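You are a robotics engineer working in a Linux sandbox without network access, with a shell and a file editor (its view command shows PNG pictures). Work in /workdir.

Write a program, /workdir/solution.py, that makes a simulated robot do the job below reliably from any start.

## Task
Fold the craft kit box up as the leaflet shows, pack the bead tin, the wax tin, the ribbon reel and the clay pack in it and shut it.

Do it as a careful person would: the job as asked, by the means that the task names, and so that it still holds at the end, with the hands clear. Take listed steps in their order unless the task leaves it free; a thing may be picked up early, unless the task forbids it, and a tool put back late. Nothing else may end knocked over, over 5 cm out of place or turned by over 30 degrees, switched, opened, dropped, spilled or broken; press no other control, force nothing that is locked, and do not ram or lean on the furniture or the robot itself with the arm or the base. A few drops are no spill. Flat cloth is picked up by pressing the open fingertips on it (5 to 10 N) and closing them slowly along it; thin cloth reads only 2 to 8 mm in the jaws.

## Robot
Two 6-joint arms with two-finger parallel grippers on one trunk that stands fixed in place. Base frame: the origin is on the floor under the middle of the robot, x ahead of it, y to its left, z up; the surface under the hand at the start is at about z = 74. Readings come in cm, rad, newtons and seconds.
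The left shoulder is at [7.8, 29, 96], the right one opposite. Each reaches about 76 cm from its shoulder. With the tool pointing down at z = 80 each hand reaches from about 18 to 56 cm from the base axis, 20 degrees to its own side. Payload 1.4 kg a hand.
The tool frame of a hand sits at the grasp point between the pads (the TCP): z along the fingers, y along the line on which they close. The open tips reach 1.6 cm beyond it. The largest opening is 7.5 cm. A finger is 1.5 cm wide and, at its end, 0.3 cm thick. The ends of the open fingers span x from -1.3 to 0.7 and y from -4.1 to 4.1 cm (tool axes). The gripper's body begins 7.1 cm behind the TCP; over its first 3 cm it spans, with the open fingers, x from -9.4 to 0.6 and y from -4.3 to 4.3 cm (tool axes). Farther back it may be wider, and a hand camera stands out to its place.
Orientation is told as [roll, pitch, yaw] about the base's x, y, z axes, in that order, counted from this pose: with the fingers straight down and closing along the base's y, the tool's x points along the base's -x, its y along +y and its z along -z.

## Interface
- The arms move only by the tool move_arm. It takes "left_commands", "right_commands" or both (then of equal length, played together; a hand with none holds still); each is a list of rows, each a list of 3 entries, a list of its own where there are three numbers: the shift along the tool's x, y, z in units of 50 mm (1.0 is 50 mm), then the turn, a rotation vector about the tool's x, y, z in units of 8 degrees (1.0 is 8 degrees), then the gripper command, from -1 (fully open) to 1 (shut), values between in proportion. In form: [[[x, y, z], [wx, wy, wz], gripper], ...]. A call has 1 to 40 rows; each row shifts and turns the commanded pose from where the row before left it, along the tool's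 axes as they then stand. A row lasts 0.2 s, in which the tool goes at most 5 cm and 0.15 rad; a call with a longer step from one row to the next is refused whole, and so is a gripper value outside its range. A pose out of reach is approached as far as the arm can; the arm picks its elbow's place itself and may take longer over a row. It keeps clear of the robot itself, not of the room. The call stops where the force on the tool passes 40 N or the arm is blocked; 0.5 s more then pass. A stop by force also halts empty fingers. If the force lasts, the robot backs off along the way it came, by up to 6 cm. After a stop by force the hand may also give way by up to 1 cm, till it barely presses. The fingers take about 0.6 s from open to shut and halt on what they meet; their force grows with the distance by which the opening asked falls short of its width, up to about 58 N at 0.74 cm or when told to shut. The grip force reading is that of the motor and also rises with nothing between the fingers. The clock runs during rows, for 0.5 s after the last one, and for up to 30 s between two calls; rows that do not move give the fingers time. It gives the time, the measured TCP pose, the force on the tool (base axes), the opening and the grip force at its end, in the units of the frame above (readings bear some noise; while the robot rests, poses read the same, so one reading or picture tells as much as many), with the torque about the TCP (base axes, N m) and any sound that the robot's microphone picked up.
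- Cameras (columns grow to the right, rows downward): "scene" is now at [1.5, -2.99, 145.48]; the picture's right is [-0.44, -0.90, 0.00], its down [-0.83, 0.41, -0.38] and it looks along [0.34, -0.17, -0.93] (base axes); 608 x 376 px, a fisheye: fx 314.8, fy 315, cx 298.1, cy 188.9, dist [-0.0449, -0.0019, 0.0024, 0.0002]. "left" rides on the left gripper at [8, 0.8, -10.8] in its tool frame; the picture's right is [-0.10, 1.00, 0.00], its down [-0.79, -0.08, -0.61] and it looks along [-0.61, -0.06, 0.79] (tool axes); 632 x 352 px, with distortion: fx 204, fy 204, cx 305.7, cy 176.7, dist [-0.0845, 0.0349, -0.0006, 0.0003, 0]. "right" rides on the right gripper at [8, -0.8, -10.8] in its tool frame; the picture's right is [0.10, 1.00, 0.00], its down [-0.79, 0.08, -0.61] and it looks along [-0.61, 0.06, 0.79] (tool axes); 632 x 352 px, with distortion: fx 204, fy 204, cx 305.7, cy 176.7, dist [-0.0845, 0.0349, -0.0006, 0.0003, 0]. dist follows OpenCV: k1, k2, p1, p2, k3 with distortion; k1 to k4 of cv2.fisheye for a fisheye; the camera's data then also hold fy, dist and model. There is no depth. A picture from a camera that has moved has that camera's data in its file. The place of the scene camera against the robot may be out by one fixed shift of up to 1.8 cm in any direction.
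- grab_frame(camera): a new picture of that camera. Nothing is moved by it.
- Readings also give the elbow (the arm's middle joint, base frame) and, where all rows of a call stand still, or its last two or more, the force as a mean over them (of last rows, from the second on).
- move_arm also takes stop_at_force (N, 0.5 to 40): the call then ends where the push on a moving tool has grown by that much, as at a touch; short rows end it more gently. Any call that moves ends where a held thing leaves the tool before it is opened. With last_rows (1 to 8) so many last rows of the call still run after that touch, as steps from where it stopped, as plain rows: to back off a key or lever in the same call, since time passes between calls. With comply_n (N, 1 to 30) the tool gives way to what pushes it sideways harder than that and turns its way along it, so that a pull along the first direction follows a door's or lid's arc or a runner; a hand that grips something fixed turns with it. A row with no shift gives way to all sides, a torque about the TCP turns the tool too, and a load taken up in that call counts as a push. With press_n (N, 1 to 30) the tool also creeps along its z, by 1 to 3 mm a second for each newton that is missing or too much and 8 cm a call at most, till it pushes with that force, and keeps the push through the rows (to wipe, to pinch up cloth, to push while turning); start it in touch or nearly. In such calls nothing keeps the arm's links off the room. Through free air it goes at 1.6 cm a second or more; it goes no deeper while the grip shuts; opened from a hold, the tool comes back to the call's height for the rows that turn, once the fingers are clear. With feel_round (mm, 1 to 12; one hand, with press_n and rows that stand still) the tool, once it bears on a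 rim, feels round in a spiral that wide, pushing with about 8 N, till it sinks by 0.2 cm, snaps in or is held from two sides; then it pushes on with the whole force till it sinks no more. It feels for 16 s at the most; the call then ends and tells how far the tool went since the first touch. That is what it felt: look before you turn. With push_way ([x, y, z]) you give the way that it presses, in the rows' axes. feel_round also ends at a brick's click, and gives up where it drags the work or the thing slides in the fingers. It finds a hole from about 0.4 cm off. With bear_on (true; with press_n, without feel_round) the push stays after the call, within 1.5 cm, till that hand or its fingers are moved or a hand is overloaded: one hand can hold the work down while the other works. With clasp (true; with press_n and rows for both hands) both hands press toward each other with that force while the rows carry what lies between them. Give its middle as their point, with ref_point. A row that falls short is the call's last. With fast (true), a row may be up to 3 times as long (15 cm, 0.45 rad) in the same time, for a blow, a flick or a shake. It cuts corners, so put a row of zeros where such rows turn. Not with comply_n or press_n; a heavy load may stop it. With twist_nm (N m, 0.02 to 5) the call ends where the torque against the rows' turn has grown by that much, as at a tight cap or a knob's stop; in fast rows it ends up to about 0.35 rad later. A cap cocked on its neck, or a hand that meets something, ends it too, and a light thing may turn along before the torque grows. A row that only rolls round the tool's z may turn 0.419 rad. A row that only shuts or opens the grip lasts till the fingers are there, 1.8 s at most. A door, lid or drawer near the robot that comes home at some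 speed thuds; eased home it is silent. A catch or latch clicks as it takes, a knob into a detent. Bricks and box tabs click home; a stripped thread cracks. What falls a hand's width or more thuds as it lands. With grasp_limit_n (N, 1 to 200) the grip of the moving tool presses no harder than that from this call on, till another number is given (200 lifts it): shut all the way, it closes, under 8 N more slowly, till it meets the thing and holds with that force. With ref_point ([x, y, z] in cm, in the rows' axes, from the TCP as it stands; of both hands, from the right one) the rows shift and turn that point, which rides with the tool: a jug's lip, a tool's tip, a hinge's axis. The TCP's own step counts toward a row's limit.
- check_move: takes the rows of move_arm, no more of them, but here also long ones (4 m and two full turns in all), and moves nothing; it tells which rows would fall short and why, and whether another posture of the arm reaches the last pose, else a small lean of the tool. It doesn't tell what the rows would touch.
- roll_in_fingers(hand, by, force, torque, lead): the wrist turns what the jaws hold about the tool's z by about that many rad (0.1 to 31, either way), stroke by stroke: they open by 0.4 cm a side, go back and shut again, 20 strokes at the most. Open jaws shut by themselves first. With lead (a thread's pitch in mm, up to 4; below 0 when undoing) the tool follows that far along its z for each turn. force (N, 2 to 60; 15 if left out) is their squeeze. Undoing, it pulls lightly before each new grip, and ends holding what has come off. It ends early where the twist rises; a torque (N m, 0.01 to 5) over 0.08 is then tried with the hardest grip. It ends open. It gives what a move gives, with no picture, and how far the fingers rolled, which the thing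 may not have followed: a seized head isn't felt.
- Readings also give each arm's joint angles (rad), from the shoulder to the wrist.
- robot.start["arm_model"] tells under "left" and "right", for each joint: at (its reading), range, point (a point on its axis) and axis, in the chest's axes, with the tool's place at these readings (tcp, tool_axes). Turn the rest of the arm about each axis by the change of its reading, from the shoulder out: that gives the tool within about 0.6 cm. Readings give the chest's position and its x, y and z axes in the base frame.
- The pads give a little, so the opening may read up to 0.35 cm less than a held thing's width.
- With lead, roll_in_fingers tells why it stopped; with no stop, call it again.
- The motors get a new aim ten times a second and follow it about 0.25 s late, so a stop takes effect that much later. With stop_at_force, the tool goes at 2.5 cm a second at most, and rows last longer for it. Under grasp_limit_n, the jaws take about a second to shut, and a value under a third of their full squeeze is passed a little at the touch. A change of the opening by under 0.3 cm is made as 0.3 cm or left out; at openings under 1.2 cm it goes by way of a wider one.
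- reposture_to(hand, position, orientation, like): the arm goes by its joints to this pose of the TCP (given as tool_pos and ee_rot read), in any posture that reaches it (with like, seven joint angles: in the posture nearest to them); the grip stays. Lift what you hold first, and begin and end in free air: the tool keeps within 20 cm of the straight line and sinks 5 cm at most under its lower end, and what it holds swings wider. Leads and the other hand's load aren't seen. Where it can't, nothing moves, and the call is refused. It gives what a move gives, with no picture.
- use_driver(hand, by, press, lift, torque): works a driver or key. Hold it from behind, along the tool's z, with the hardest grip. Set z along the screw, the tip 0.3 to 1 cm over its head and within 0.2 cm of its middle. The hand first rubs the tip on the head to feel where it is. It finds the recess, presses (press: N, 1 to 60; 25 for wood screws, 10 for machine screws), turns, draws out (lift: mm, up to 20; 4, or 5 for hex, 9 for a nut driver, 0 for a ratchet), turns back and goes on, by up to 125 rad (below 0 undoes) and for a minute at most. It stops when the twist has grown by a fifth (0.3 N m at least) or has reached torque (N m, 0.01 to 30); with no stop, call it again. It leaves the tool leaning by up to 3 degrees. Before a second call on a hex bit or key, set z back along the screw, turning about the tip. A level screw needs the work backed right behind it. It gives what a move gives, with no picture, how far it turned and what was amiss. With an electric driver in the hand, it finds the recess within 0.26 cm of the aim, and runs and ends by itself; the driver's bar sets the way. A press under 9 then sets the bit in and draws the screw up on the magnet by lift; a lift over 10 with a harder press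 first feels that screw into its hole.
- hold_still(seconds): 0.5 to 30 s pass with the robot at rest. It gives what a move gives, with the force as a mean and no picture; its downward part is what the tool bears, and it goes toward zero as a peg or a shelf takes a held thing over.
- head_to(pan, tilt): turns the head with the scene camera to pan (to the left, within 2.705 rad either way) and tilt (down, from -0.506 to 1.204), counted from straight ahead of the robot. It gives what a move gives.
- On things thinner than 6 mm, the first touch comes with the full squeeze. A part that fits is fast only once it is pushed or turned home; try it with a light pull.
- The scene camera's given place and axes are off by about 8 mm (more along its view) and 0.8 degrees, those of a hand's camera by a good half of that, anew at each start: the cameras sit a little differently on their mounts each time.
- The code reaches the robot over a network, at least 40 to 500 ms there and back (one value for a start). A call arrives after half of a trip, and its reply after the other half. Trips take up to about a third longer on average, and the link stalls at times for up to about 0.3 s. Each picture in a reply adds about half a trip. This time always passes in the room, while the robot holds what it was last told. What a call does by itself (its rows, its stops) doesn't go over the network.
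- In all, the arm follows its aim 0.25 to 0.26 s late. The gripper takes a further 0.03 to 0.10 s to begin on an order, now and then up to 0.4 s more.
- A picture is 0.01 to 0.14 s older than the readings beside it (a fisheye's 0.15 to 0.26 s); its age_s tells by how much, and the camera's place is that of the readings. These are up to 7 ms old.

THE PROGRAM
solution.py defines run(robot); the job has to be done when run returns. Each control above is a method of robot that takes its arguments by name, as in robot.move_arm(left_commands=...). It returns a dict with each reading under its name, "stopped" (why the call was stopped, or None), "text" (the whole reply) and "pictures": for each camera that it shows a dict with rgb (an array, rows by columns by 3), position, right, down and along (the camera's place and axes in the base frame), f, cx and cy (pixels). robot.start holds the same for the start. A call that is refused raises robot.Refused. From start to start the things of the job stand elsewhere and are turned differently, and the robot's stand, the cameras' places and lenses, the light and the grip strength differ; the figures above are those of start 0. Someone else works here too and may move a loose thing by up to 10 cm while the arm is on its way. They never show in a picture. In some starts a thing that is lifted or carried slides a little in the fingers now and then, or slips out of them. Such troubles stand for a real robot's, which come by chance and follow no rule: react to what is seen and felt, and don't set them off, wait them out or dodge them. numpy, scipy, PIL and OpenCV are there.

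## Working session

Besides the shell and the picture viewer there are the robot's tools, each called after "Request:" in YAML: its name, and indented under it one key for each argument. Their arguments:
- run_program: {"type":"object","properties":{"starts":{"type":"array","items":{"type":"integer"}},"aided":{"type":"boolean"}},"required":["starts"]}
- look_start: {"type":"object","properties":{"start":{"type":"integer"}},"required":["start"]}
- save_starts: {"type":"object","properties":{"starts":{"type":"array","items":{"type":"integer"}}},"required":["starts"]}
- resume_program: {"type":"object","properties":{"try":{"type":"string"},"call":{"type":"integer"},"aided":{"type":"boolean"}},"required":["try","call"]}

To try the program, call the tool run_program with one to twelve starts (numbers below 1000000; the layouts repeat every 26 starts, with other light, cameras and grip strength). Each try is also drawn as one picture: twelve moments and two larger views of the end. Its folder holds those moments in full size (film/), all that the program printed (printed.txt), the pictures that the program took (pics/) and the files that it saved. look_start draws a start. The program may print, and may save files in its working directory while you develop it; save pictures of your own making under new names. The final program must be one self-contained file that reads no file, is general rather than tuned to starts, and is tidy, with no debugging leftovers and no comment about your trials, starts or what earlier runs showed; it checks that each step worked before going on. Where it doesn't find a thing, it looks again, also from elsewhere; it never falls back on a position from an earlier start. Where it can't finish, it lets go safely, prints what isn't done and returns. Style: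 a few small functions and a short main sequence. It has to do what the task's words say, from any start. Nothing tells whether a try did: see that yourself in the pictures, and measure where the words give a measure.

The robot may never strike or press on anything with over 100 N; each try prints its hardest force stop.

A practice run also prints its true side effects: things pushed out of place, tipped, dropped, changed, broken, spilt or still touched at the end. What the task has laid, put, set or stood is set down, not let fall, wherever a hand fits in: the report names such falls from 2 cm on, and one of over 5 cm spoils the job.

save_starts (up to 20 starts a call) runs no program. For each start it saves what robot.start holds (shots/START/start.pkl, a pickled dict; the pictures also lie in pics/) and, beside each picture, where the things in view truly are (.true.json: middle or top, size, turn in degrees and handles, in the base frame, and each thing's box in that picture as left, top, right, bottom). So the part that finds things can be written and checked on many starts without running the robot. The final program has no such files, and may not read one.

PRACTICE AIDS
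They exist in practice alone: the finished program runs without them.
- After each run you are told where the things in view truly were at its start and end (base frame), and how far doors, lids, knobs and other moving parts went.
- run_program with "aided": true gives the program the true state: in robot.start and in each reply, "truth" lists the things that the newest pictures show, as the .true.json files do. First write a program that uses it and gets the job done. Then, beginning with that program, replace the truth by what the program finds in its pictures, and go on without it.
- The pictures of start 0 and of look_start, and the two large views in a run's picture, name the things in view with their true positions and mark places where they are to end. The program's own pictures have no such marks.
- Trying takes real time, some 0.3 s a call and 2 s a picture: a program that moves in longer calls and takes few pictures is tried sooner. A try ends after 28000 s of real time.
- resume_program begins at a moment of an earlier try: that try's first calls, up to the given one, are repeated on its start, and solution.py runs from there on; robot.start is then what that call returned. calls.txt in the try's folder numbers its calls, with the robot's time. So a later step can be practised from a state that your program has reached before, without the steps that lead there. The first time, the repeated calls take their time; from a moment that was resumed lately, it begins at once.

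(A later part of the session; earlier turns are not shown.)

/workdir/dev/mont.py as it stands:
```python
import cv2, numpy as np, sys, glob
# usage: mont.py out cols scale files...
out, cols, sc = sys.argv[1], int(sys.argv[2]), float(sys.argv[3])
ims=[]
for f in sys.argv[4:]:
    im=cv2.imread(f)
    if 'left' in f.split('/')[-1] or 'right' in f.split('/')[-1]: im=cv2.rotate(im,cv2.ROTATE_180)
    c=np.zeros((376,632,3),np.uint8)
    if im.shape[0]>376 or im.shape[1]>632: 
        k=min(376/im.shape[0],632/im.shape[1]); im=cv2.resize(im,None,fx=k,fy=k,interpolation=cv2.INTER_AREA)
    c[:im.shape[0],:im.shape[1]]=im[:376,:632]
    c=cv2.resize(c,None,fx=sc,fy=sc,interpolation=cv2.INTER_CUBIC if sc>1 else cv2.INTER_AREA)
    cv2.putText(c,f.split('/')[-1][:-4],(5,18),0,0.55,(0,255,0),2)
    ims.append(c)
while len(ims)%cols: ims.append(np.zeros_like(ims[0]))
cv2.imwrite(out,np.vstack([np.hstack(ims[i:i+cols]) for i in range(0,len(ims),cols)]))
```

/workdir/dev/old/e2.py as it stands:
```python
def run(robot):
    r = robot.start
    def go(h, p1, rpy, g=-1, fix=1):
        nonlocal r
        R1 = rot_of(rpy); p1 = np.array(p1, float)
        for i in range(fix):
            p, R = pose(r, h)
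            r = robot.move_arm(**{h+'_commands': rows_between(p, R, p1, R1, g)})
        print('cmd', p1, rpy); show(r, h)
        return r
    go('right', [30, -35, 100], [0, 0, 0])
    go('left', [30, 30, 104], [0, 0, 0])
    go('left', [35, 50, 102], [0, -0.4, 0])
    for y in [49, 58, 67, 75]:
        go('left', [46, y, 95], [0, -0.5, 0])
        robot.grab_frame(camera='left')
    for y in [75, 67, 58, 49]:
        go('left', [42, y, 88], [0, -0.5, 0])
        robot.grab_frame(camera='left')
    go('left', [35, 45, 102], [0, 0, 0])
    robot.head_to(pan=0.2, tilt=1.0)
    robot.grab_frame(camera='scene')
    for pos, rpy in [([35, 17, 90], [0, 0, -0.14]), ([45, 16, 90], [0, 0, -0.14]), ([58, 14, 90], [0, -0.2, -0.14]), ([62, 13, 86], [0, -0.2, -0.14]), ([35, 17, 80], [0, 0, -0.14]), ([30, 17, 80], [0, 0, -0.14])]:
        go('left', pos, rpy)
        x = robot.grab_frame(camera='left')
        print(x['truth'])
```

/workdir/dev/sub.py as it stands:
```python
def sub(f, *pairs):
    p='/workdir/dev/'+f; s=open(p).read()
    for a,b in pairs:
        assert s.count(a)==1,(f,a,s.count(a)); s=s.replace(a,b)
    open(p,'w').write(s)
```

```bash
cd /workdir; awk '$1>=496 && $1<=508' runs/059_start23/moves.txt | cut -c1-190; python3 dev/mont.py tmp/m.png 2 1 runs/059_start23/look106l.jpg runs/059_start23/look106s.jpg runs/059_start23/look109s.jpg $(ls runs/059_start4/look*s.jpg | tail -12 | head -1); grep -n "def dt" dev/devlib.py
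```

```text
498 l rows 30 t1197.9 at 28.0,12.7,85.3 miss -0.3,0.2,-0.1 lead -0.2,-0.3,-0.8 1 deg want 0,0,0 F 1,1,1 w7.5/7.5 g0 [29.6 33.5 y-91] 
500 l rows 15 t1202.3 at 29.0,9.4,74.1 miss 1.0,-0.0,-0.2 lead 2.9,-2.1,-5.8 10 deg want 0,0,-24 F -4,4,27 w7.5/7.5 g2 [29.6 33.6 y-91 t25] B0 L0 lw85
501 l rows 4 t1206.5 at 29.1,9.4,74.1 miss 1.2,0.1,-0.2 lead 2.7,-2.2,-5.7 11 deg want 0,0,-24 F -2,4,26 w5.0/4.9 g8 [29.6 33.4 y-91 t25] tk43 lw82
502 l rows 22 t1212.2 at 29.7,8.8,73.6 miss 1.8,0.5,-0.7 lead -0.7,4.6,-6.9 14 deg want 0,4,-24 F 1,-2,27 w3.3/3.4 g0 [29.6 33.4 y-91 t25] tk101 lw38
503 l rows 6 t1214.1 at 29.8,8.3,74.0 miss 1.9,0.1,-0.3 lead 0.2,4.4,-6.2 16 deg want 0,4,-24 F -0,-2,23 w3.1/3.2 g0 [29.6 33.4 y-91 t25] 
504 l rows 3 t1215.5 at 29.8,7.9,74.4 miss 1.9,-0.3,0.1 lead -0.1,1.2,-2.5 6 deg want 0,0,-12 F 1,0,13 w3.2/3.1 g0 [29.6 33.4 y-91 t25] tk95 lw44
505 l rows 11 t1218.5 at 29.8,7.9,74.3 miss 1.9,-0.4,-0.0 lead -0.5,0.9,-3.2 4 deg want 0,0,-12 F 1,2,13 w7.5/7.5 g0 [29.6 33.4 y-91 t25] tk56 lw54
506 l rows 10 t1221.3 at 28.1,12.6,86.5 miss 0.1,-0.2,-0.0 lead 0.3,0.3,0.8 2 deg want 0,0,0 F 0,-0,-0 w7.5/7.5 g0 [29.8 33.5 y-92] B25 lw66
```

View /workdir/tmp/m.png

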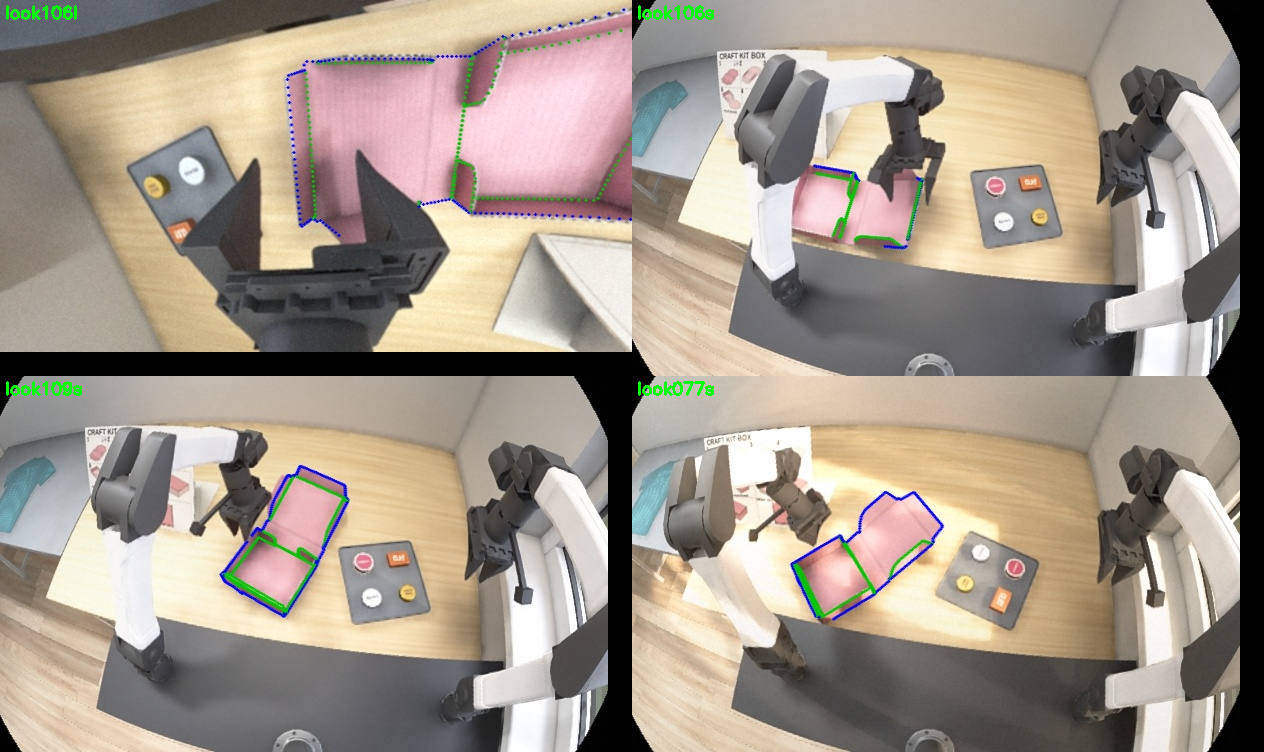

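```bash
cd /workdir; ls -la dev dev/bak059 | head -80; wc -l dev/*.py; cat tmp/e2.py | head -150
```

```text
dev:
total 208
drwxr-xr-x 5 agent agent  4096 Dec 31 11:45 .
drwxr-xr-x 9 agent agent  4096 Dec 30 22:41 ..
drwxr-xr-x 2 agent agent  4096 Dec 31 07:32 bak058
drwxr-xr-x 2 agent agent  4096 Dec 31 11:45 bak059
-rw-r--r-- 1 agent agent  6320 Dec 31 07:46 devlib.py
-rwxr-xr-x 1 agent agent   310 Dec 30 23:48 last.sh
-rwxr-xr-x 1 agent agent   248 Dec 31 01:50 logs.sh
-rwxr-xr-x 1 agent agent   171 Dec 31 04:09 mall.sh
-rwxr-xr-x 1 agent agent   617 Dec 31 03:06 mk.sh
-rw-r--r-- 1 agent agent  5715 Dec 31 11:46 mock.py
-rw-r--r-- 1 agent agent   852 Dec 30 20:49 mont.py
drwxr-xr-x 2 agent agent  4096 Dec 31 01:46 old
-rw-r--r-- 1 agent agent 10860 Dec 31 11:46 p1_motion.py
-rw-r--r-- 1 agent agent  7166 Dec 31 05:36 p2_model.py
-rw-r--r-- 1 agent agent 15767 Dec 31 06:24 p3_vision.py
-rw-r--r-- 1 agent agent 21351 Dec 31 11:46 p4_planning.py
-rw-r--r-- 1 agent agent  7009 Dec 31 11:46 p5_1flaps.py
-rw-r--r-- 1 agent agent  4175 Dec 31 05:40 p5_2ears.py
-rw-r--r-- 1 agent agent  7737 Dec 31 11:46 p5_3front.py
-rw-r--r-- 1 agent agent  1210 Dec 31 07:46 p5_4back.py
-rw-r--r-- 1 agent agent 15007 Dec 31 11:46 p5_5pack.py
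-rw-r--r-- 1 agent agent  6570 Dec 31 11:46 p5_6shut.py
-rw-r--r-- 1 agent agent   459 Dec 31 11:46 p6_main.py
-rw-r--r-- 1 agent agent   948 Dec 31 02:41 reg.py
-rw-r--r-- 1 agent agent   173 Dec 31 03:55 sub.py
-rw-r--r-- 1 agent agent  1335 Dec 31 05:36 truth.py
-rw-r--r-- 1 agent agent  1248 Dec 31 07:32 vt.py
-rw-r--r-- 1 agent agent   141 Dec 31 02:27 x1.py
-rw-r--r-- 1 agent agent   457 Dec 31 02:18 x2.py
-rw-r--r-- 1 agent agent  2930 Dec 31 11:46 x3.py
-rw-r--r-- 1 agent agent  2022 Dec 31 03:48 x4.py
-rw-r--r-- 1 agent agent   376 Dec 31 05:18 x5.py

dev/bak059:
total 136
drwxr-xr-x 2 agent agent  4096 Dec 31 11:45 .
drwxr-xr-x 5 agent agent  4096 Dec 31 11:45 ..
-rw-r--r-- 1 agent agent  6320 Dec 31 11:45 devlib.py
-rw-r--r-- 1 agent agent 10343 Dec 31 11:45 p1_motion.py
-rw-r--r-- 1 agent agent  7166 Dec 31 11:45 p2_model.py
-rw-r--r-- 1 agent agent 15767 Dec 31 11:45 p3_vision.py
-rw-r--r-- 1 agent agent 21304 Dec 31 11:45 p4_planning.py
-rw-r--r-- 1 agent agent  6639 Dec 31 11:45 p5_1flaps.py
-rw-r--r-- 1 agent agent  4175 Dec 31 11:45 p5_2ears.py
-rw-r--r-- 1 agent agent  7294 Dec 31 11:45 p5_3front.py
-rw-r--r-- 1 agent agent  1210 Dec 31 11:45 p5_4back.py
-rw-r--r-- 1 agent agent 12646 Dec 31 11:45 p5_5pack.py
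-rw-r--r-- 1 agent agent  6029 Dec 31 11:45 p5_6shut.py
-rw-r--r-- 1 agent agent   525 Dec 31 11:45 p6_main.py
-rw-r--r-- 1 agent agent  3024 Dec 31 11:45 x3.py
    96 dev/devlib.py
    74 dev/mock.py
    16 dev/mont.py
   258 dev/p1_motion.py
   150 dev/p2_model.py
   266 dev/p3_vision.py
   389 dev/p4_planning.py
   122 dev/p5_1flaps.py
    82 dev/p5_2ears.py
   161 dev/p5_3front.py
    23 dev/p5_4back.py
   257 dev/p5_5pack.py
   116 dev/p5_6shut.py
    18 dev/p6_main.py
    16 dev/reg.py
     5 dev/sub.py
    11 dev/truth.py
    16 dev/vt.py
     5 dev/x1.py
    10 dev/x2.py
    47 dev/x3.py
    28 dev/x4.py
     6 dev/x5.py
  2172 total
exec(open('/workdir/dev/sub.py').read())
sub('mock.py',
("""    t = LAY[s.job.st][supply.name];""","""    if span == 6: return True
    t = LAY[s.job.st][supply.name];"""),
("find_tray = lambda *a: None","find_tray = lambda *a: None\nPacker.track_tray = lambda s: None"),
("g = s.sight.guesses[-1];","g = s.sight.guesses[0 if len(s.sight.guesses) in (2, 4) and 'tilt' not in s.sight.guesses[0] and 'inner' not in s.sight.guesses[0] and not any('ear' in k for k in s.sight.guesses[0]) else -1];"))
sub('devlib.py',
("def dt(s, spot): _dt(s, spot); say(' draw c%d' % G.n, s.job.room.tray)","def dt(s, spot): a = s.shift; _dt(s, spot); say(' draw c%d' % G.n, s.job.room.tray, s.shift, item('supplies tray'))"),
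("if not ok or span < 5 or t and","if not ok or span == 6 and 0 or t and"),
("say(' lay c%d' % G.n, supply.name, plan.notes, r); return r","say(' lay c%d' % G.n, supply.name, plan.notes, r); return r\n_so = Packer.slot_of\ndef so(s, supply):\n    r = _so(s, supply); at = s.job.box.local(s.spots[supply].origin)[:2]\n    if np.abs(at).max() < 9: say('   lies', fmt(at), r, supply.name in T and fmt(true_box(T).local(vec(*T[supply.name]['centre']))))\n    return r\nPacker.slot_of = so"),
("def w(): work(); G.tag = ' shut'","def w(): work(); G.tag = ' shut'\n        def d(): r = done(); say('   seen %.1f+%.1f' % (job.box.angles['back'], job.box.angles['lid'])); return r"),
("cp(what, done, w, tries)","cp(what, d, w, tries)"),
("room=job.room and job.room.__dict__, T=dict(T))","room=job.room and job.room.__dict__, T=dict(T))\ndef first_view(job): v = job.first_view; return (v.camera, v.picture, v.pivots, v.turns, v.balls)"),
("dict(snapshot(job), stage=name)","dict(snapshot(job), stage=name, first=first_view(job))"),
("G.stage = c.get('stage')","G.stage = c.get('stage'); job.first_view = c.get('first') and View(*c['first'])"))
```

```bash
cd /workdir; cat dev/devlib.py; cat dev/x3.py; cat dev/mk.sh; cat dev/sub.py
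```

```text
import pickle, time, functools
LOG = open('log.txt', 'w'); CALLS = open('moves.txt', 'w'); T = {}; SHOTS = []; G = type('G', (), dict(n=0, moved=0, job=None, old={}, old2={}, pics=[], t0=time.time()))
def say(*a): print(*[round(float(x), 1) if isinstance(x, (float, np.floating)) else x for x in a], file=LOG, flush=True)
def note_truth(r):
    for t in r.get('truth', []): T[t['name']] = dict(t, when=G.n)
_call = Rig.call
def dev_call(s, control, **a):
    r = _call(s, control, **a); note_truth(r); G.n += 1; G.moved = G.n
    for arm in getattr(s, 'arms', ()):
        if arm.name + '_commands' in a:
            (p, R), (p0, R0) = arm.reading(), arm.aim
            print(G.n, arm.name[0], 'rows', len(a[arm.name + '_commands']), 't%.1f' % r['time_s'], 'at', fmt(arm.point(arm.way.off)), 'miss', fmt(arm.point(arm.way.off) - arm.way.at), 'lead', fmt(p0 - p), '%.0f deg' % np.degrees(Rotation.from_matrix(R.T @ R0).magnitude()),
                  'want', fmt(arm.way.force, 0), 'F', fmt(arm.read('ft_force'), 0), 'w%.1f/%.1f' % (arm.width(), arm.way.width), 'g%.0f' % arm.read('grip_force'), state(G.old2), file=CALLS, flush=True)
    if hasattr(s, 'arms') and G.job and G.job.room and control == 'move_arm':
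        d = apart(*[x.balls()[0] for x in s.arms])
        if d < 0.5: say('   APART', G.n, d)
    if r['stopped']: say('   STOP', G.n, r['stopped'][:120])
    for l in r['text'].lower().split('\n'):
        if any(x in l for x in ('sound', 'heard', 'click', 'thud', 'micro', 'short', 'reach', 'body')) and l[:40] != (r['stopped'] or '').lower()[:40]: say('   TEXT', G.n, l[:170])
    return r
Rig.call = dev_call
def dev_picture(s, camera):
    x = s.robot.grab_frame(camera=camera); note_truth(x); G.n = getattr(G, 'n', 0) + 1; return x['pictures'][camera]
Rig.picture = dev_picture
def fmt(v, p=1): return ','.join('%.*f' % (p, x) for x in v)
def state(old=G.old):
    if 'craft kit box' not in T: return ''
    b = true_box(T); new = {k: round(v) for k, v in b.angles.items() if abs(v - old.get(k, 0)) >= 1.5}; old.update(new)
    return '[%.1f %.1f y%d%s] ' % (b.x, b.y, b.yaw, ' t%d' % b.tilt if b.tilt else '') + ' '.join('%s%d' % (SHORT[k], v) for k, v in new.items())
def log(arm, tag=''):
    b, w = G.job.box.folded(tilt=0), arm.way
    say('  %s %s at %s err %s F %s w%.1f |' % (tag, arm.name[0], fmt(b.local(arm.point(w.off))), fmt((arm.point(w.off) - w.at) @ b.R), fmt(arm.read('ft_force') @ b.R, 0), arm.width()), state())
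def raw(b): return (b.x, b.y, b.yaw, b.angles, b.tilt)
_update = Sight.update
def dev_update(s, views):
    pre = (raw(s.box), s.errors.copy(), s.doubt.copy()); guesses = s.guesses; ok = _update(s, views); n = len(SHOTS)
    SHOTS.append(dict(views=[(v.camera, v.picture, v.pivots, v.turns, v.balls) for v in views], pre=pre, guesses=guesses, T=dict(T), ok=ok, box=raw(s.box), errors=s.errors, cp=snapshot(G.job)))
    for v in views: cv2.imwrite('look%03d%s.jpg' % (n, v.camera[0]), draw(s.box, v, 1))
    if 'craft kit box' in T:
        b = true_box(T); bad = {SHORT[k]: '%d/%d' % (s.box.angles[k], v) for k, v in b.angles.items() if abs(s.box.angles[k] - v) > (6 if 'ear' not in k or v > 0 else 15) and any(NAMES.get(m[14:], m[14:]) == k and t['when'] >= G.moved for m, t in T.items())}
        off = vec(s.box.x - b.x, s.box.y - b.y, (s.box.yaw - b.yaw + 180) % 360 - 180, s.box.tilt - b.tilt)
        if not ok or bad or abs(off[2:]).max() > 4 or abs(off[:2]).max() > 2.2: say('   look', n, ''.join(v.camera[0] for v in views), ok, fmt(off), bad)
    elif not ok: say('   look', n, ''.join(v.camera[0] for v in views), ok)
    return ok
Sight.update = dev_update
_arrange = Job.arrange
def dev_arrange(s, *a, **k):
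    t = time.time(); plans = _arrange(s, *a, **k); t = time.time() - t
    if max(p.cost for p in plans) > 15 or len(plans) > 1: say('   plans', *['%s%.0f:%s' % (p.arm.name[0], p.cost, str(p.notes).replace(' ', '')[:34]) for p in plans])
    return plans
Job.arrange = dev_arrange
_slide = Job.slide
def dev_slide(s, plan, goal):
    b = s.box; _slide(s, plan, goal); say('   slide %s%.0f' % (plan.arm.name[0], plan.cost), *[fmt((x.x, x.y, x.yaw), 0) for x in (b, goal, s.box)])
Job.slide = dev_slide
_look = Job.look
def dev_look(s, *a, **k):
    _look(s, *a, **k)
    if getattr(G, 'tag', None): say(G.tag, 'c%d t%d' % (G.n, s.rig.reply['time_s']), '#%d' % (len(SHOTS) - 1), state() or ' '.join('%s%d' % (SHORT[n], x) for n, x in s.box.angles.items() if abs(x) > 2)); G.tag = None
Job.look = dev_look
def traced(name):
    f = globals()[name]
    def g(*a, **k):
        r = f(*a, **k); G.tag = (getattr(G, 'tag', None) or '') + ' ' + name; return r
    globals()[name] = g
_withdraw = Job.withdraw
def dev_withdraw(s):
    import sys; say('   HALTED c%d' % G.n, str(sys.exc_info()[1])[:20]); _withdraw(s)
Job.withdraw = dev_withdraw
def dump(): pickle.dump(SHOTS, open('shots.pkl', 'wb'))
def snapshot(job):
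    s = job.sight
    return dict(n=G.n, box=raw(job.box), errors=s.errors, doubt=s.doubt, fingers={k: list(v) for k, v in s.fingers.items()}, room=job.room and job.room.__dict__, T=dict(T))
def checkpoint(job, name):
    pickle.dump(dict(snapshot(job), stage=name), open('cp_%s.pkl' % name, 'wb'))
    say('== %s c%d t%d real %d' % (name, G.n, job.rig.reply['time_s'], time.time() - G.t0))
def begin(robot, cp=None):
    job = G.job = Job(robot); note_truth(robot.start)
    if cp is None:
        job.survey(); say('room', job.room.tray, job.room.leaflet, state())
    else:
        import base64; c = pickle.loads(base64.b64decode(cp[min(cp, key=lambda t: abs(t - robot.start['time_s']))])); s = job.sight; s.box, s.errors, s.doubt, s.fingers = Box(*c['box']), c['errors'], c['doubt'], c['fingers']
        job.room = Room.__new__(Room); job.room.__dict__ = c['room']; T.update({k: v for k, v in c['T'].items() if k not in T}); G.n = c['n']; G.stage = c.get('stage')
        for arm in job.rig.arms:
            e = s.errors[CAMERAS[arm.name]]; arm.offsets, arm.shift = np.radians(e[:6]), e[6:]; arm.anchor()
    return job
def guarded(f):
    def run(robot):
        try: f(robot)
        except (Failed, Halted) as e: say('FAILED', e)
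        finally:
            if G.job and getattr(G, 'quiet', True): G.job.rig.picture('scene'); say('last', state())
            dump(); say('end real %d' % (time.time() - G.t0))
    return run
for n in ('catch', 'overfold', 'lock', 'tip', 'seat_tabs'): traced(n)
_rf, _ti = raise_front, tuck_in
def raise_front(job, *a): _rf(job, *a); say(' raised c%d' % G.n, '#%d' % (len(SHOTS) - 1), fmt((job.box.x, job.box.y, job.box.yaw)), fmt([job.box.angles[k] for k in CHAIN], 0), state())
def tuck_in(job, *a): say(' swung c%d' % G.n, state()); _ti(job, *a); say(' tucked c%d' % G.n, '#%d' % (len(SHOTS) - 1), fmt((job.box.x, job.box.y, job.box.yaw)), state())
_pe = push_ear
def push_ear(job, ear, plan, guesses):
    t = ' %s %s' % (SHORT[ear], 'press' if plan.ways[0].width else 'sweep'); G.tag = None
    ap = job.approach
    def approach(*a, **k):
        w = ap(*a, **k); G.tag = t; return w
    job.approach = approach
    try: _pe(job, ear, plan, guesses)
    finally: del job.approach
def item(name):
    t = T.get(name)
    return '' if not t else 'true %s y%d' % (fmt(t['centre']), t.get('yaw', 0) % 180)
_sg = Packer.sighted
def sg(s, view, supply, span):
    ok = _sg(s, view, supply, span); b = s.spots[supply]; t = T.get(supply.name)
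    if view not in G.pics: G.pics.append(view); cv2.imwrite('seek%03d%s.jpg' % (G.n, view.camera[0]), view.picture['rgb'][..., ::-1]); SHOTS.append(dict(seek=G.n, view=(view.camera, view.picture, view.pivots, view.turns, view.balls), errors=s.job.sight.errors, T=dict(T), tray=s.job.room.tray, box=raw(s.job.box)))
    if not ok or span < 5 or t and np.hypot(b.x - t['centre'][0], b.y - t['centre'][1]) > 2: say('   sighted', G.n, view.camera, supply.name, span, ok, fmt((b.x, b.y, b.yaw)), item(supply.name))
    return ok
Packer.sighted = sg
_pu, _ld, _dt = Packer.pick_up, Packer.lay_down, Packer.draw_tray
def pu(s, supply, plan):
    r = _pu(s, supply, plan); say(' pick c%d' % G.n, supply.name, '%s%.0f' % (plan.arm.name[0], plan.cost), plan.notes, bool(r), 'w%.1f' % plan.arm.width()); return r
def ld(s, supply, plan, *a):
    r = _ld(s, supply, plan, *a); say(' lay c%d' % G.n, supply.name, plan.notes, r); return r
def dt(s, spot): _dt(s, spot); say(' draw c%d' % G.n, s.job.room.tray)
Packer.pick_up, Packer.lay_down, Packer.draw_tray = pu, ld, dt
def pack_all(job):
    pack_supplies(job)
    if 'craft kit box' in T:
        for arm in job.rig.arms: job.park(arm)
        job.rig.picture('scene'); b = true_box(T); say('   items', *[fmt(b.local(vec(*T[x.name]['centre']))) for x in SUPPLIES if x.name in T])
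def shut(job):
    cp = job.complete
    def complete(what, done, work, tries):
        def w(): work(); G.tag = ' shut'
        cp(what, done, w, tries)
    job.complete = complete; shut_lid(job)
STEPS = dict(sides=lambda job: raise_flaps(job, SIDES.values(), 86), ears=fold_ears, front=fold_front, back=crease_back,
             tuck=fold_lid_flaps, down=set_down, pack=pack_all, shut=shut)
@guarded
def run(robot):
    job = begin(robot, CP); names = list(STEPS)
    for n in names[names.index(G.stage) + 1 if CP else 0:]: STEPS[n](job); checkpoint(job, n)
#!/bin/bash
# mk.sh exp.py [checkpoint.pkl ...]
cd /workdir/dev; cat p[0-5]_*.py truth.py devlib.py > ../solution.py; x=$1; shift; cd /workdir
python3 - "$@" >> solution.py <<'PY'
import sys, base64, pickle, os
cps = {}
for f in sys.argv[1:]:
    d = open(f, 'rb').read(); n = pickle.loads(d)['n']; run = os.path.dirname(f)
    t = [float(l.split()[1]) for l in open(run + '/calls.txt') if l.split()[0] == str(n)][0]
    cps[t] = base64.b64encode(d).decode(); print('resume', os.path.basename(run), n, t, file=sys.stderr)
print('CP=%r' % (cps or None))
PY
cat dev/$x >> solution.py; python3 -m py_compile solution.py
def sub(f, *pairs):
    p='/workdir/dev/'+f; s=open(p).read()
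    for a,b in pairs:
        assert s.count(a)==1,(f,a,s.count(a)); s=s.replace(a,b)
    open(p,'w').write(s)
```

```bash
cd /workdir; cat dev/p1_motion.py dev/p2_model.py
```

```text
"""Folds the craft kit box as its leaflet shows, packs the four supplies in it and shuts it."""
from collections import Counter, namedtuple
from contextlib import suppress
from functools import lru_cache
from itertools import product

import cv2
import numpy as np
from scipy.optimize import least_squares
from scipy.spatial import ConvexHull
from scipy.spatial.transform import Rotation

TABLE = 74.0
DOWN = np.diag([-1.0, 1.0, -1.0])
TIP = np.array([-0.3, 0.0, 1.6])
WRIST = np.array([-4.4, 0.0, -16.63])
UPPER, FORE, LINK, BEND = 26.4, 25.225, 7.4, 0.2402
LOW = np.array([-2.5, -1.5, 0.45, -1.53, 0.05, -2.05])
HIGH = np.array([2.5, 2.03, 3.0, 1.53, 3.09, 2.05])
STIFFNESS = np.array([80.0, 80, 80, 10, 10, 10])
PLAY = np.radians([0.25, 1.15, 0.95, 0.9, 0.6, 0.9])
LEAD = 11.5
MOUNT = 17.5, 88.0
OPEN = 7.5
Z = np.array([0.0, 0.0, 1.0])

# A point of the tool (off) is to be at a place (at), turned as R, with this opening, pushing with this force.
Way = namedtuple('Way', 'at R off width force')


class Failed(Exception):
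    """A step could not be done."""


class Halted(Exception):
    """A move was stopped, or a hand did not get to where it should."""


class Slipped(Halted):
    """A move was stopped because the jaws lost what they bore on."""


# ---------------------------------------------------------------- the arms

def vec(*a):
    return np.array(a, float)


def unit(v):
    return v / (np.linalg.norm(v, axis=-1, keepdims=True) + 1e-9)


def turn(axis, degrees):
    """Rotation matrices about x (0), y (1) or z (2)."""
    a = np.radians(degrees)
    i, j = (axis + 1) % 3, (axis + 2) % 3
    R = np.zeros(np.shape(a) + (3, 3))
    R[..., axis, axis] = 1
    R[..., i, i] = R[..., j, j] = np.cos(a)
    R[..., j, i], R[..., i, j] = np.sin(a), -np.sin(a)
    return R


def apply(R, v):
    return np.einsum('...ij,...j->...i', R, v)


def inverse(side, p, R):
    """Joint angles for TCP poses; side is 1 for the left arm and -1 for the right one."""
    w = p + apply(R, WRIST) - vec(6, 30 * side, 96)
    heading = np.arctan2(w[..., 1], w[..., 0])
    M = turn(2, -np.degrees(heading)) @ R @ DOWN
    pitch = np.arctan2(M[..., 0, 2], M[..., 2, 2])
    r = np.hypot(w[..., 0], w[..., 1]) - 2 + LINK * np.sin(pitch)
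    z = w[..., 2] + LINK * np.cos(pitch)
    c = (r * r + z * z - UPPER ** 2 - FORE ** 2) / (2 * UPPER * FORE)
    elbow = np.arccos(np.clip(c, -1, 1))
    q2 = np.arctan2(r, z) - np.arctan2(FORE * np.sin(elbow), UPPER + FORE * np.cos(elbow))
    q3 = elbow + BEND - np.maximum(c - 1, 0)
    return np.stack([-side * heading, q2, q3, np.pi + pitch - q2 - q3,
                     np.pi / 2 - side * np.arcsin(np.clip(M[..., 1, 2], -1, 1)),
                     side * np.arctan2(M[..., 1, 0], M[..., 1, 1])], -1)


def forward(side, q):
    """TCP place and axes, and a point and the axis of each joint."""
    d = np.degrees(q)
    H = turn(2, -side * d[..., 0])
    A = H @ turn(1, d[..., 1])
    B = A @ turn(1, d[..., 2] - np.degrees(BEND))
    C = H @ turn(1, d[..., 1:4].sum(-1) - 180)
    R = C @ turn(0, side * (d[..., 4] - 90)) @ turn(2, side * d[..., 5]) @ DOWN
    shoulder = vec(6, 30 * side, 96) + 2 * H[..., 0]
    elbow = shoulder + UPPER * A[..., 2]
    knuckle = elbow + FORE * B[..., 2]
    wrist = knuckle - LINK * C[..., 2]
    points = np.stack([shoulder - 2 * H[..., 0], shoulder, elbow, knuckle, wrist, wrist], -2)
    axes = np.stack([-side * H[..., 2], H[..., 1], H[..., 1], H[..., 1], side * C[..., 0], -side * R[..., 2]], -2)
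    return wrist - apply(R, WRIST), R, points, axes


def loaded(side, at, R, off, force):
    """Joint angles of a pose, and the angles to aim at so that the soft arm pushes with a force there."""
    q = inverse(side, at - apply(R, off), R)
    _, _, points, axes = forward(side, q)
    torque = np.einsum('...ij,...j->...i', np.cross(axes, (at[..., None, :] - points) / 100), force)
    return q, q + torque / STIFFNESS


def slack(q):
    """How far the joints are from their ends, in rad."""
    return np.minimum(q - LOW, HIGH - q).min(-1)


def between(a, b, step, n=1):
    """Ways from a to b, a row apart."""
    spin = Rotation.from_matrix(a.R.T @ b.R).as_rotvec()
    span = max(np.linalg.norm(b.at - a.at), np.linalg.norm(spin) * 14, np.linalg.norm(b.force - a.force) / 4)
    n = max(n, int(np.ceil(span / step)))
    mix = lambda x, y, t: x + (y - x) * t
    return [Way(mix(a.at, b.at, t), a.R @ Rotation.from_rotvec(spin * t).as_matrix(), mix(a.off, b.off, t),
                a.width if b.width is None else mix(a.width, b.width, t), mix(a.force, b.force, t)) for t in np.arange(1, n + 1) / n]


class Arm:
    """Turns wanted poses into rows, making up for the softness, the friction and the errors of the joints."""

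    def __init__(self, rig, name):
        self.rig, self.name, self.side = rig, name, 1 if name == 'left' else -1
        self.offsets, self.shift = np.zeros(6), np.zeros(3)
        self.home = Way(vec(29, 28 * self.side, TABLE + 24), DOWN, TIP, OPEN, np.zeros(3))
        self.adopt(self.width())

    def read(self, what):
        return np.array(self.rig.reply[f'{self.name}_{what}'], float)

    def width(self):
        return float(self.read('gripper_width'))

    def reading(self):
        return self.read('tool_pos'), Rotation.from_euler('xyz', self.read('ee_rot')).as_matrix() @ DOWN

    def joints(self):
        return inverse(self.side, *self.reading()) + self.offsets

    def pose(self):
        p, R = forward(self.side, self.joints())[:2]
        return p + self.shift, R

    def point(self, off=TIP):
        p, R = self.pose()
        return p + R @ off

    def miss(self):
        return self.way.at - self.point(self.way.off)

    def balls(self):
        """The arm's balls where it is and where it is aimed."""
        return arm_balls(self.side, np.array([self.joints(), inverse(self.side, *self.aim) + self.offsets]), self.width()) + self.shift

    def solve(self, way):
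        return inverse(self.side, way.at - self.shift - way.R @ way.off, way.R)

    def adopt(self, width):
        """Takes the pose that the arm has for the one that is wanted."""
        self.aim, self.q, self.play = self.reading(), self.joints(), np.zeros(6)
        self.way = Way(self.point(), self.pose()[1], TIP, width, np.zeros(3))

    def anchor(self):
        """Makes the commanded pose a known one again."""
        before = self.aim, self.q, self.play, self.way
        self.adopt(self.way.width)
        try:
            self.rig.call('reposture_to', hand=self.name, position=self.read('tool_pos').tolist(), orientation=self.read('ee_rot').tolist())
        except self.rig.robot.Refused:
            self.aim, self.q, self.play, self.way = before

    def here(self, goal):
        """The present way, told for the same point of the tool as the goal."""
        return self.way._replace(at=self.way.at + self.way.R @ (goal.off - self.way.off), off=goal.off)

    def rows(self, goal, step, n=1):
        rows = []
        for way in between(self.here(goal), goal, step, n):
            q, aim = loaded(self.side, way.at - self.shift, way.R, way.off, way.force)
            aim = q + (aim - q) * LEAD / max(LEAD, np.linalg.norm(np.diff(forward(self.side, np.array([q, aim]))[0], axis=0)))
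            self.play = np.clip(self.play + (q - self.q) / 0.008, -1, 1)
            self.q, self.way = q, way
            rows += self.reach(*forward(self.side, np.clip(aim + PLAY * self.play - self.offsets, LOW, HIGH))[:2], way.width)
        return rows

    def reach(self, p, R, width):
        p0, R0 = self.aim
        spin = Rotation.from_matrix(R0.T @ R).as_rotvec()
        n = int(max(np.linalg.norm(p - p0) / 4.9, np.linalg.norm(spin) / 0.147)) + 1
        self.aim = p, R
        return [[((R0 @ Rotation.from_rotvec(spin * i / n).as_matrix()).T @ (p - p0) / n / 5).tolist(),
                 (spin / n / np.radians(8)).tolist(), float(np.clip(1 - 2 * width / OPEN, -1, 1))] for i in range(n)]

    def go(self, *ways, **options):
        self.rig.play({self: ways}, **options)

    def insist(self, most=12):
        """Pushes harder till the tool is at its place."""
        _, _, points, axes = forward(self.side, self.q)
        J = np.cross(axes, (self.way.at - points) / 100)
        for _ in range(3):
            if np.linalg.norm(self.miss()) > 0.5:
                force = self.way.force + np.linalg.solve(100 * J.T @ (J / STIFFNESS[:, None]) + 0.1 * np.eye(3), self.miss())
                self.go(self.way._replace(force=force * min(1, most / np.linalg.norm(force))))

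    def descend(self, goal):
        """Goes down to a way, making up for what the hand is off sideways a little above it."""
        start = self.here(goal).at
        self.go(goal._replace(at=goal.at + (start - goal.at) * 2.6 / (start - goal.at)[2], force=np.zeros(3)), step=1.3)
        self.go(goal._replace(at=goal.at + self.miss() * (1, 1, 0)))

    def grip(self, width, limit=200, still=1):
        self.go(self.way._replace(width=width), step=9, still=still, grasp_limit_n=limit)


class Rig:
    def __init__(self, robot):
        self.robot, self.reply, self.clicks = robot, robot.start, 0
        self.arms = self.left, self.right = Arm(self, 'left'), Arm(self, 'right')

    def call(self, control, **arguments):
        self.reply = getattr(self.robot, control)(**arguments)
        self.clicks += self.reply['text'].lower().count('click')
        return self.reply

    def other(self, arm):
        return self.right if arm is self.left else self.left

    def play(self, moves, step=1.0, still=0, **options):
        """Plays the arms' lists of ways side by side, way for way."""
        rows = {arm: [] for arm in moves}
        rest = lambda part, n: [[[0, 0, 0], [0, 0, 0], part[-1][2]]] * n
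        for ways in zip(*moves.values()):
            n = max(len(between(arm.here(way), way, step)) for arm, way in zip(moves, ways))
            for arm, way in zip(moves, ways):
                rows[arm] += arm.rows(way, step, n)
            length = max(map(len, rows.values()))
            for part in rows.values():
                part += rest(part, length - len(part))
        for i in range(0, length + still, 40):
            commands = {arm.name + '_commands': (part + rest(part, still))[i:i + 40] for arm, part in rows.items()}
            reply = self.call('move_arm', **commands, **options)
            if reply['stopped'] or 'out of reach' in reply['text']:
                for arm in moves:
                    arm.adopt(arm.way.width)
                why = reply['stopped'] or 'a pose is out of reach'
                raise Slipped(why) if 'left the tool' in why else Halted(why)
        if any(np.linalg.norm(arm.miss()) > 3.5 for arm in moves):
            raise Halted('a hand has strayed')

    def picture(self, camera):
        return self.robot.grab_frame(camera=camera)['pictures'][camera]


# ---------------------------------------------------------------- the box

CARD = 0.3


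def across(points):
    """A panel that is the same on both sides of the blank's middle line."""
    return points + [(u, -v) for u, v in reversed(points)]


# The flat blank: u runs from the front to the lid, v to the left. Each panel: parent, point and axis of its crease, outline.
PANELS = {
    'base': (None, None, None, across([(-7.65, 8.65), (7.65, 8.65)])),
    'front': ('base', (-7.65, 0), (0, 1), across([(-12.45, 8.75), (-7.65, 8.75)])),
    'top': ('front', (-12.45, 0), (0, 1), across([(-13.14, 8.4), (-12.45, 8.4)])),
    'inner': ('top', (-13.14, 0), (0, 1), across([(-17.7, 8.35), (-13.14, 8.35)])),
    'back': ('base', (7.65, 0), (0, -1), across([(7.65, 8.6), (12.45, 8.6)])),
    'lid': ('back', (12.45, 0), (0, -1), across([(12.45, 8.2), (26.75, 8.2)])),
    'tuck': ('lid', (26.75, 0), (0, -1), across([(26.75, 7.5), (30.8, 6.5)])),
}
for s, name in ((1, 'left'), (-1, 'right')):
    for part, parent, point, axis, outline in (
            ('side', 'base', (0, 8.65), (s, 0), [(-7.32, 8.65), (7.32, 8.65), (7.32, 13.45), (-7.32, 13.45)]),
            ('front ear', name + ' side', (-7.32, 0), (0, 1), [(-7.32, 8.9), (-7.32, 13.35), (-12.2, 13.35), (-13.15, 12.4), (-13.15, 8.9)]),
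            ('back ear', name + ' side', (7.32, 0), (0, -1), [(7.32, 8.9), (7.32, 13.35), (11.8, 13.35), (12.7, 12.4), (12.7, 8.9)]),
            ('wing', 'lid', (0, 8.2), (s, 0), [(12.8, 8.2), (14.5, 10.3), (16, 11.5), (17.8, 12.1), (25.1, 12.1), (26.2, 8.2)])):
        PANELS[f'{name} {part}'] = (parent, (point[0], s * point[1]), axis, [(u, s * v) for u, v in outline])


def edge_points():
    """Points along the edges of the flat panels, with the edge's direction and the panel's number."""
    rows = []
    for n, (_, _, _, outline) in enumerate(PANELS.values()):
        corners = np.pad(outline, ((0, 0), (0, 1)))
        for a, b in zip(corners, np.roll(corners, -1, 0)):
            count = max(int(np.linalg.norm(b - a) / 0.55), 1)
            rows += [(*(a + (b - a) * (i + 0.5) / count), *unit(b - a), n) for i in range(count)]
    rows = np.array(rows)
    return rows[:, :3], rows[:, 3:6], rows[:, 6].astype(int)


def lineage(panel):
    return [panel] + lineage(PANELS[panel][0]) if panel else []


SIDES = {1: 'left side', -1: 'right side'}
WALLS = [panel for panel in PANELS if panel != 'base']
EDGES, SPARSE = edge_points(), 7
MIDDLES = np.array([[*np.mean(outline, 0), 0] for _, _, _, outline in PANELS.values()])
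HINGES = np.array([[(*(point or (0, 0)), 0), (*(axis or (0, 0)), 0)] for _, point, axis, _ in PANELS.values()])
MOVED_BY = np.array([[hinge in lineage(panel) for hinge in PANELS] for panel in PANELS])


class Box:
    """Where the box is, how far each crease is folded, and how far its front is tipped up while the lid stays put; in degrees."""

    def __init__(self, x, y, yaw, angles=(), tilt=0.0):
        self.x, self.y, self.yaw, self.tilt = x, y, yaw, tilt
        self.R = turn(2, yaw) @ turn(1, tilt)
        self.origin = vec(x, y, TABLE) + (turn(2, yaw) - self.R) @ vec(7.65, 0, 0)
        self.angles = {**dict.fromkeys(PANELS, 0.0), **dict(angles)}

    def folded(self, tilt=None, **angles):
        return Box(self.x, self.y, self.yaw, {**self.angles, **angles}, self.tilt if tilt is None else tilt)

    def moved(self, x=0.0, y=0.0, yaw=0.0):
        return Box(x, y, yaw, self.angles, self.tilt)

    def changed(self, by):
        return Box(*(getattr(self, k) + by.get(k, 0) for k in ('x', 'y', 'yaw')),
                   {k: a + by.get(k, 0) for k, a in self.angles.items()}, self.tilt + by.get('tilt', 0))

    def frame(self, panel):
        """Turn and shift that take a panel from the flat blank to its place, in the box's axes."""
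        parent, point, axis, _ = PANELS[panel]
        if parent is None:
            return np.eye(3), vec(0, 0, CARD / 2)
        R, t = self.frame(parent)
        fold, point = turn(int(axis[0] == 0), sum(axis) * (self.angles[panel] + self.tilt * (panel == 'back'))), vec(*point, 0)
        return R @ fold, t + R @ (point - fold @ point)

    def on(self, panel, u, v, w=0.0):
        R, t = self.frame(panel)
        return R @ vec(u, v, w) + t

    def world(self, p):
        return self.origin + np.asarray(p) @ self.R.T

    def local(self, p):
        return (p - self.origin) @ self.R

    def frames(self):
        """The turns and shifts of all panels in the base frame."""
        R, t = zip(*map(self.frame, PANELS))
        return self.R @ np.array(R), self.world(t)

    def rim(self):
        """Points along the edges of all panels, in the base frame."""
        R, t = self.frames()
        points, _, panel = (part[::SPARSE] for part in EDGES)
        return apply(R[panel], points) + t[panel]

    def distance(self, points, panels=PANELS):
        """How far points are from the nearest of these panels."""
        points, least = self.local(points), np.inf
        for panel in panels:
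            R, t = self.frame(panel)
            outline = np.pad(PANELS[panel][3], ((0, 0), (0, 1)))
            p = (points - t) @ R
            least = np.minimum(least, np.linalg.norm(p - np.clip(p, outline.min(0), outline.max(0)), axis=-1))
        return least - CARD / 2

    def way(self, at, R, width=None, force=(0, 0, 0), off=TIP):
        """A way given in the box's axes."""
        return Way(self.world(at), self.R @ R @ DOWN, off, width, self.R @ vec(*force))


def finger(width, side):
    """The end of one finger in the tool's frame."""
    return TIP + vec(0, side * width / 2, 0)


# Balls that fill the hand, in the tool's frame: x, y, z, radius, and the way that the ball goes as the jaws open.
HAND = np.array([(x, y, -7, 1.9, 0) for x in (-7.5, -4.4, -1.3) for y in (-2.5, 0, 2.5)]
                + [(-4.4, 0, z, 3.2, 0) for z in (-11, -14, -17)] + [(x, 0, -12, r, 0) for x, r in ((1, 1.6), (4, 1.8), (8.7, 2.9))]
                + [(x, s * r, z, r, s) for s in (-1, 1) for x, z, r in (
                    (-0.2, 0.9, 0.4), (-0.2, -1, 0.55), (-1.9, -1, 0.55), (-0.5, -3.3, 1), (-3.4, -3.3, 1), (-1, -5, 1.4), (-5.5, -5, 1.4))])
FINGER_BALL = 15
RADII = np.concatenate([HAND[:, 3], (3.7, 4.5, 4.7, 3.7, 3.5, 3.3, 5, 6.3, 5.8, 4.5)])


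def hand_balls(p, R, width):
    local = HAND[:, :3] + np.multiply.outer(width, HAND[:, 4:] * (0, 0.5, 0))
    return p[..., None, :] + local @ np.swapaxes(R, -1, -2)


def arm_balls(side, q, width):
    """The middles of the balls that fill the hand and the arm at these joint angles."""
    p, R, joints, axes = forward(side, q)
    shoulder, elbow, knuckle, wrist = (joints[..., i:i + 1, :] for i in (1, 2, 3, 4))
    return np.concatenate([hand_balls(p, R, width), wrist + 6.6 * side * axes[..., 4:5, :], (wrist + knuckle) / 2]
                          + [knuckle + (elbow - knuckle) * t for t in (0, 0.2, 0.4, 0.6, 0.8, 1)]
                          + [elbow + (shoulder - elbow) * t for t in (0.25, 0.5)], -2)


def apart(a, b):
    """The least distance between the balls of two arms."""
    return (np.linalg.norm(a[..., :, None, :] - b[..., None, :, :], axis=-1) - RADII[:, None] - RADII).min()
```

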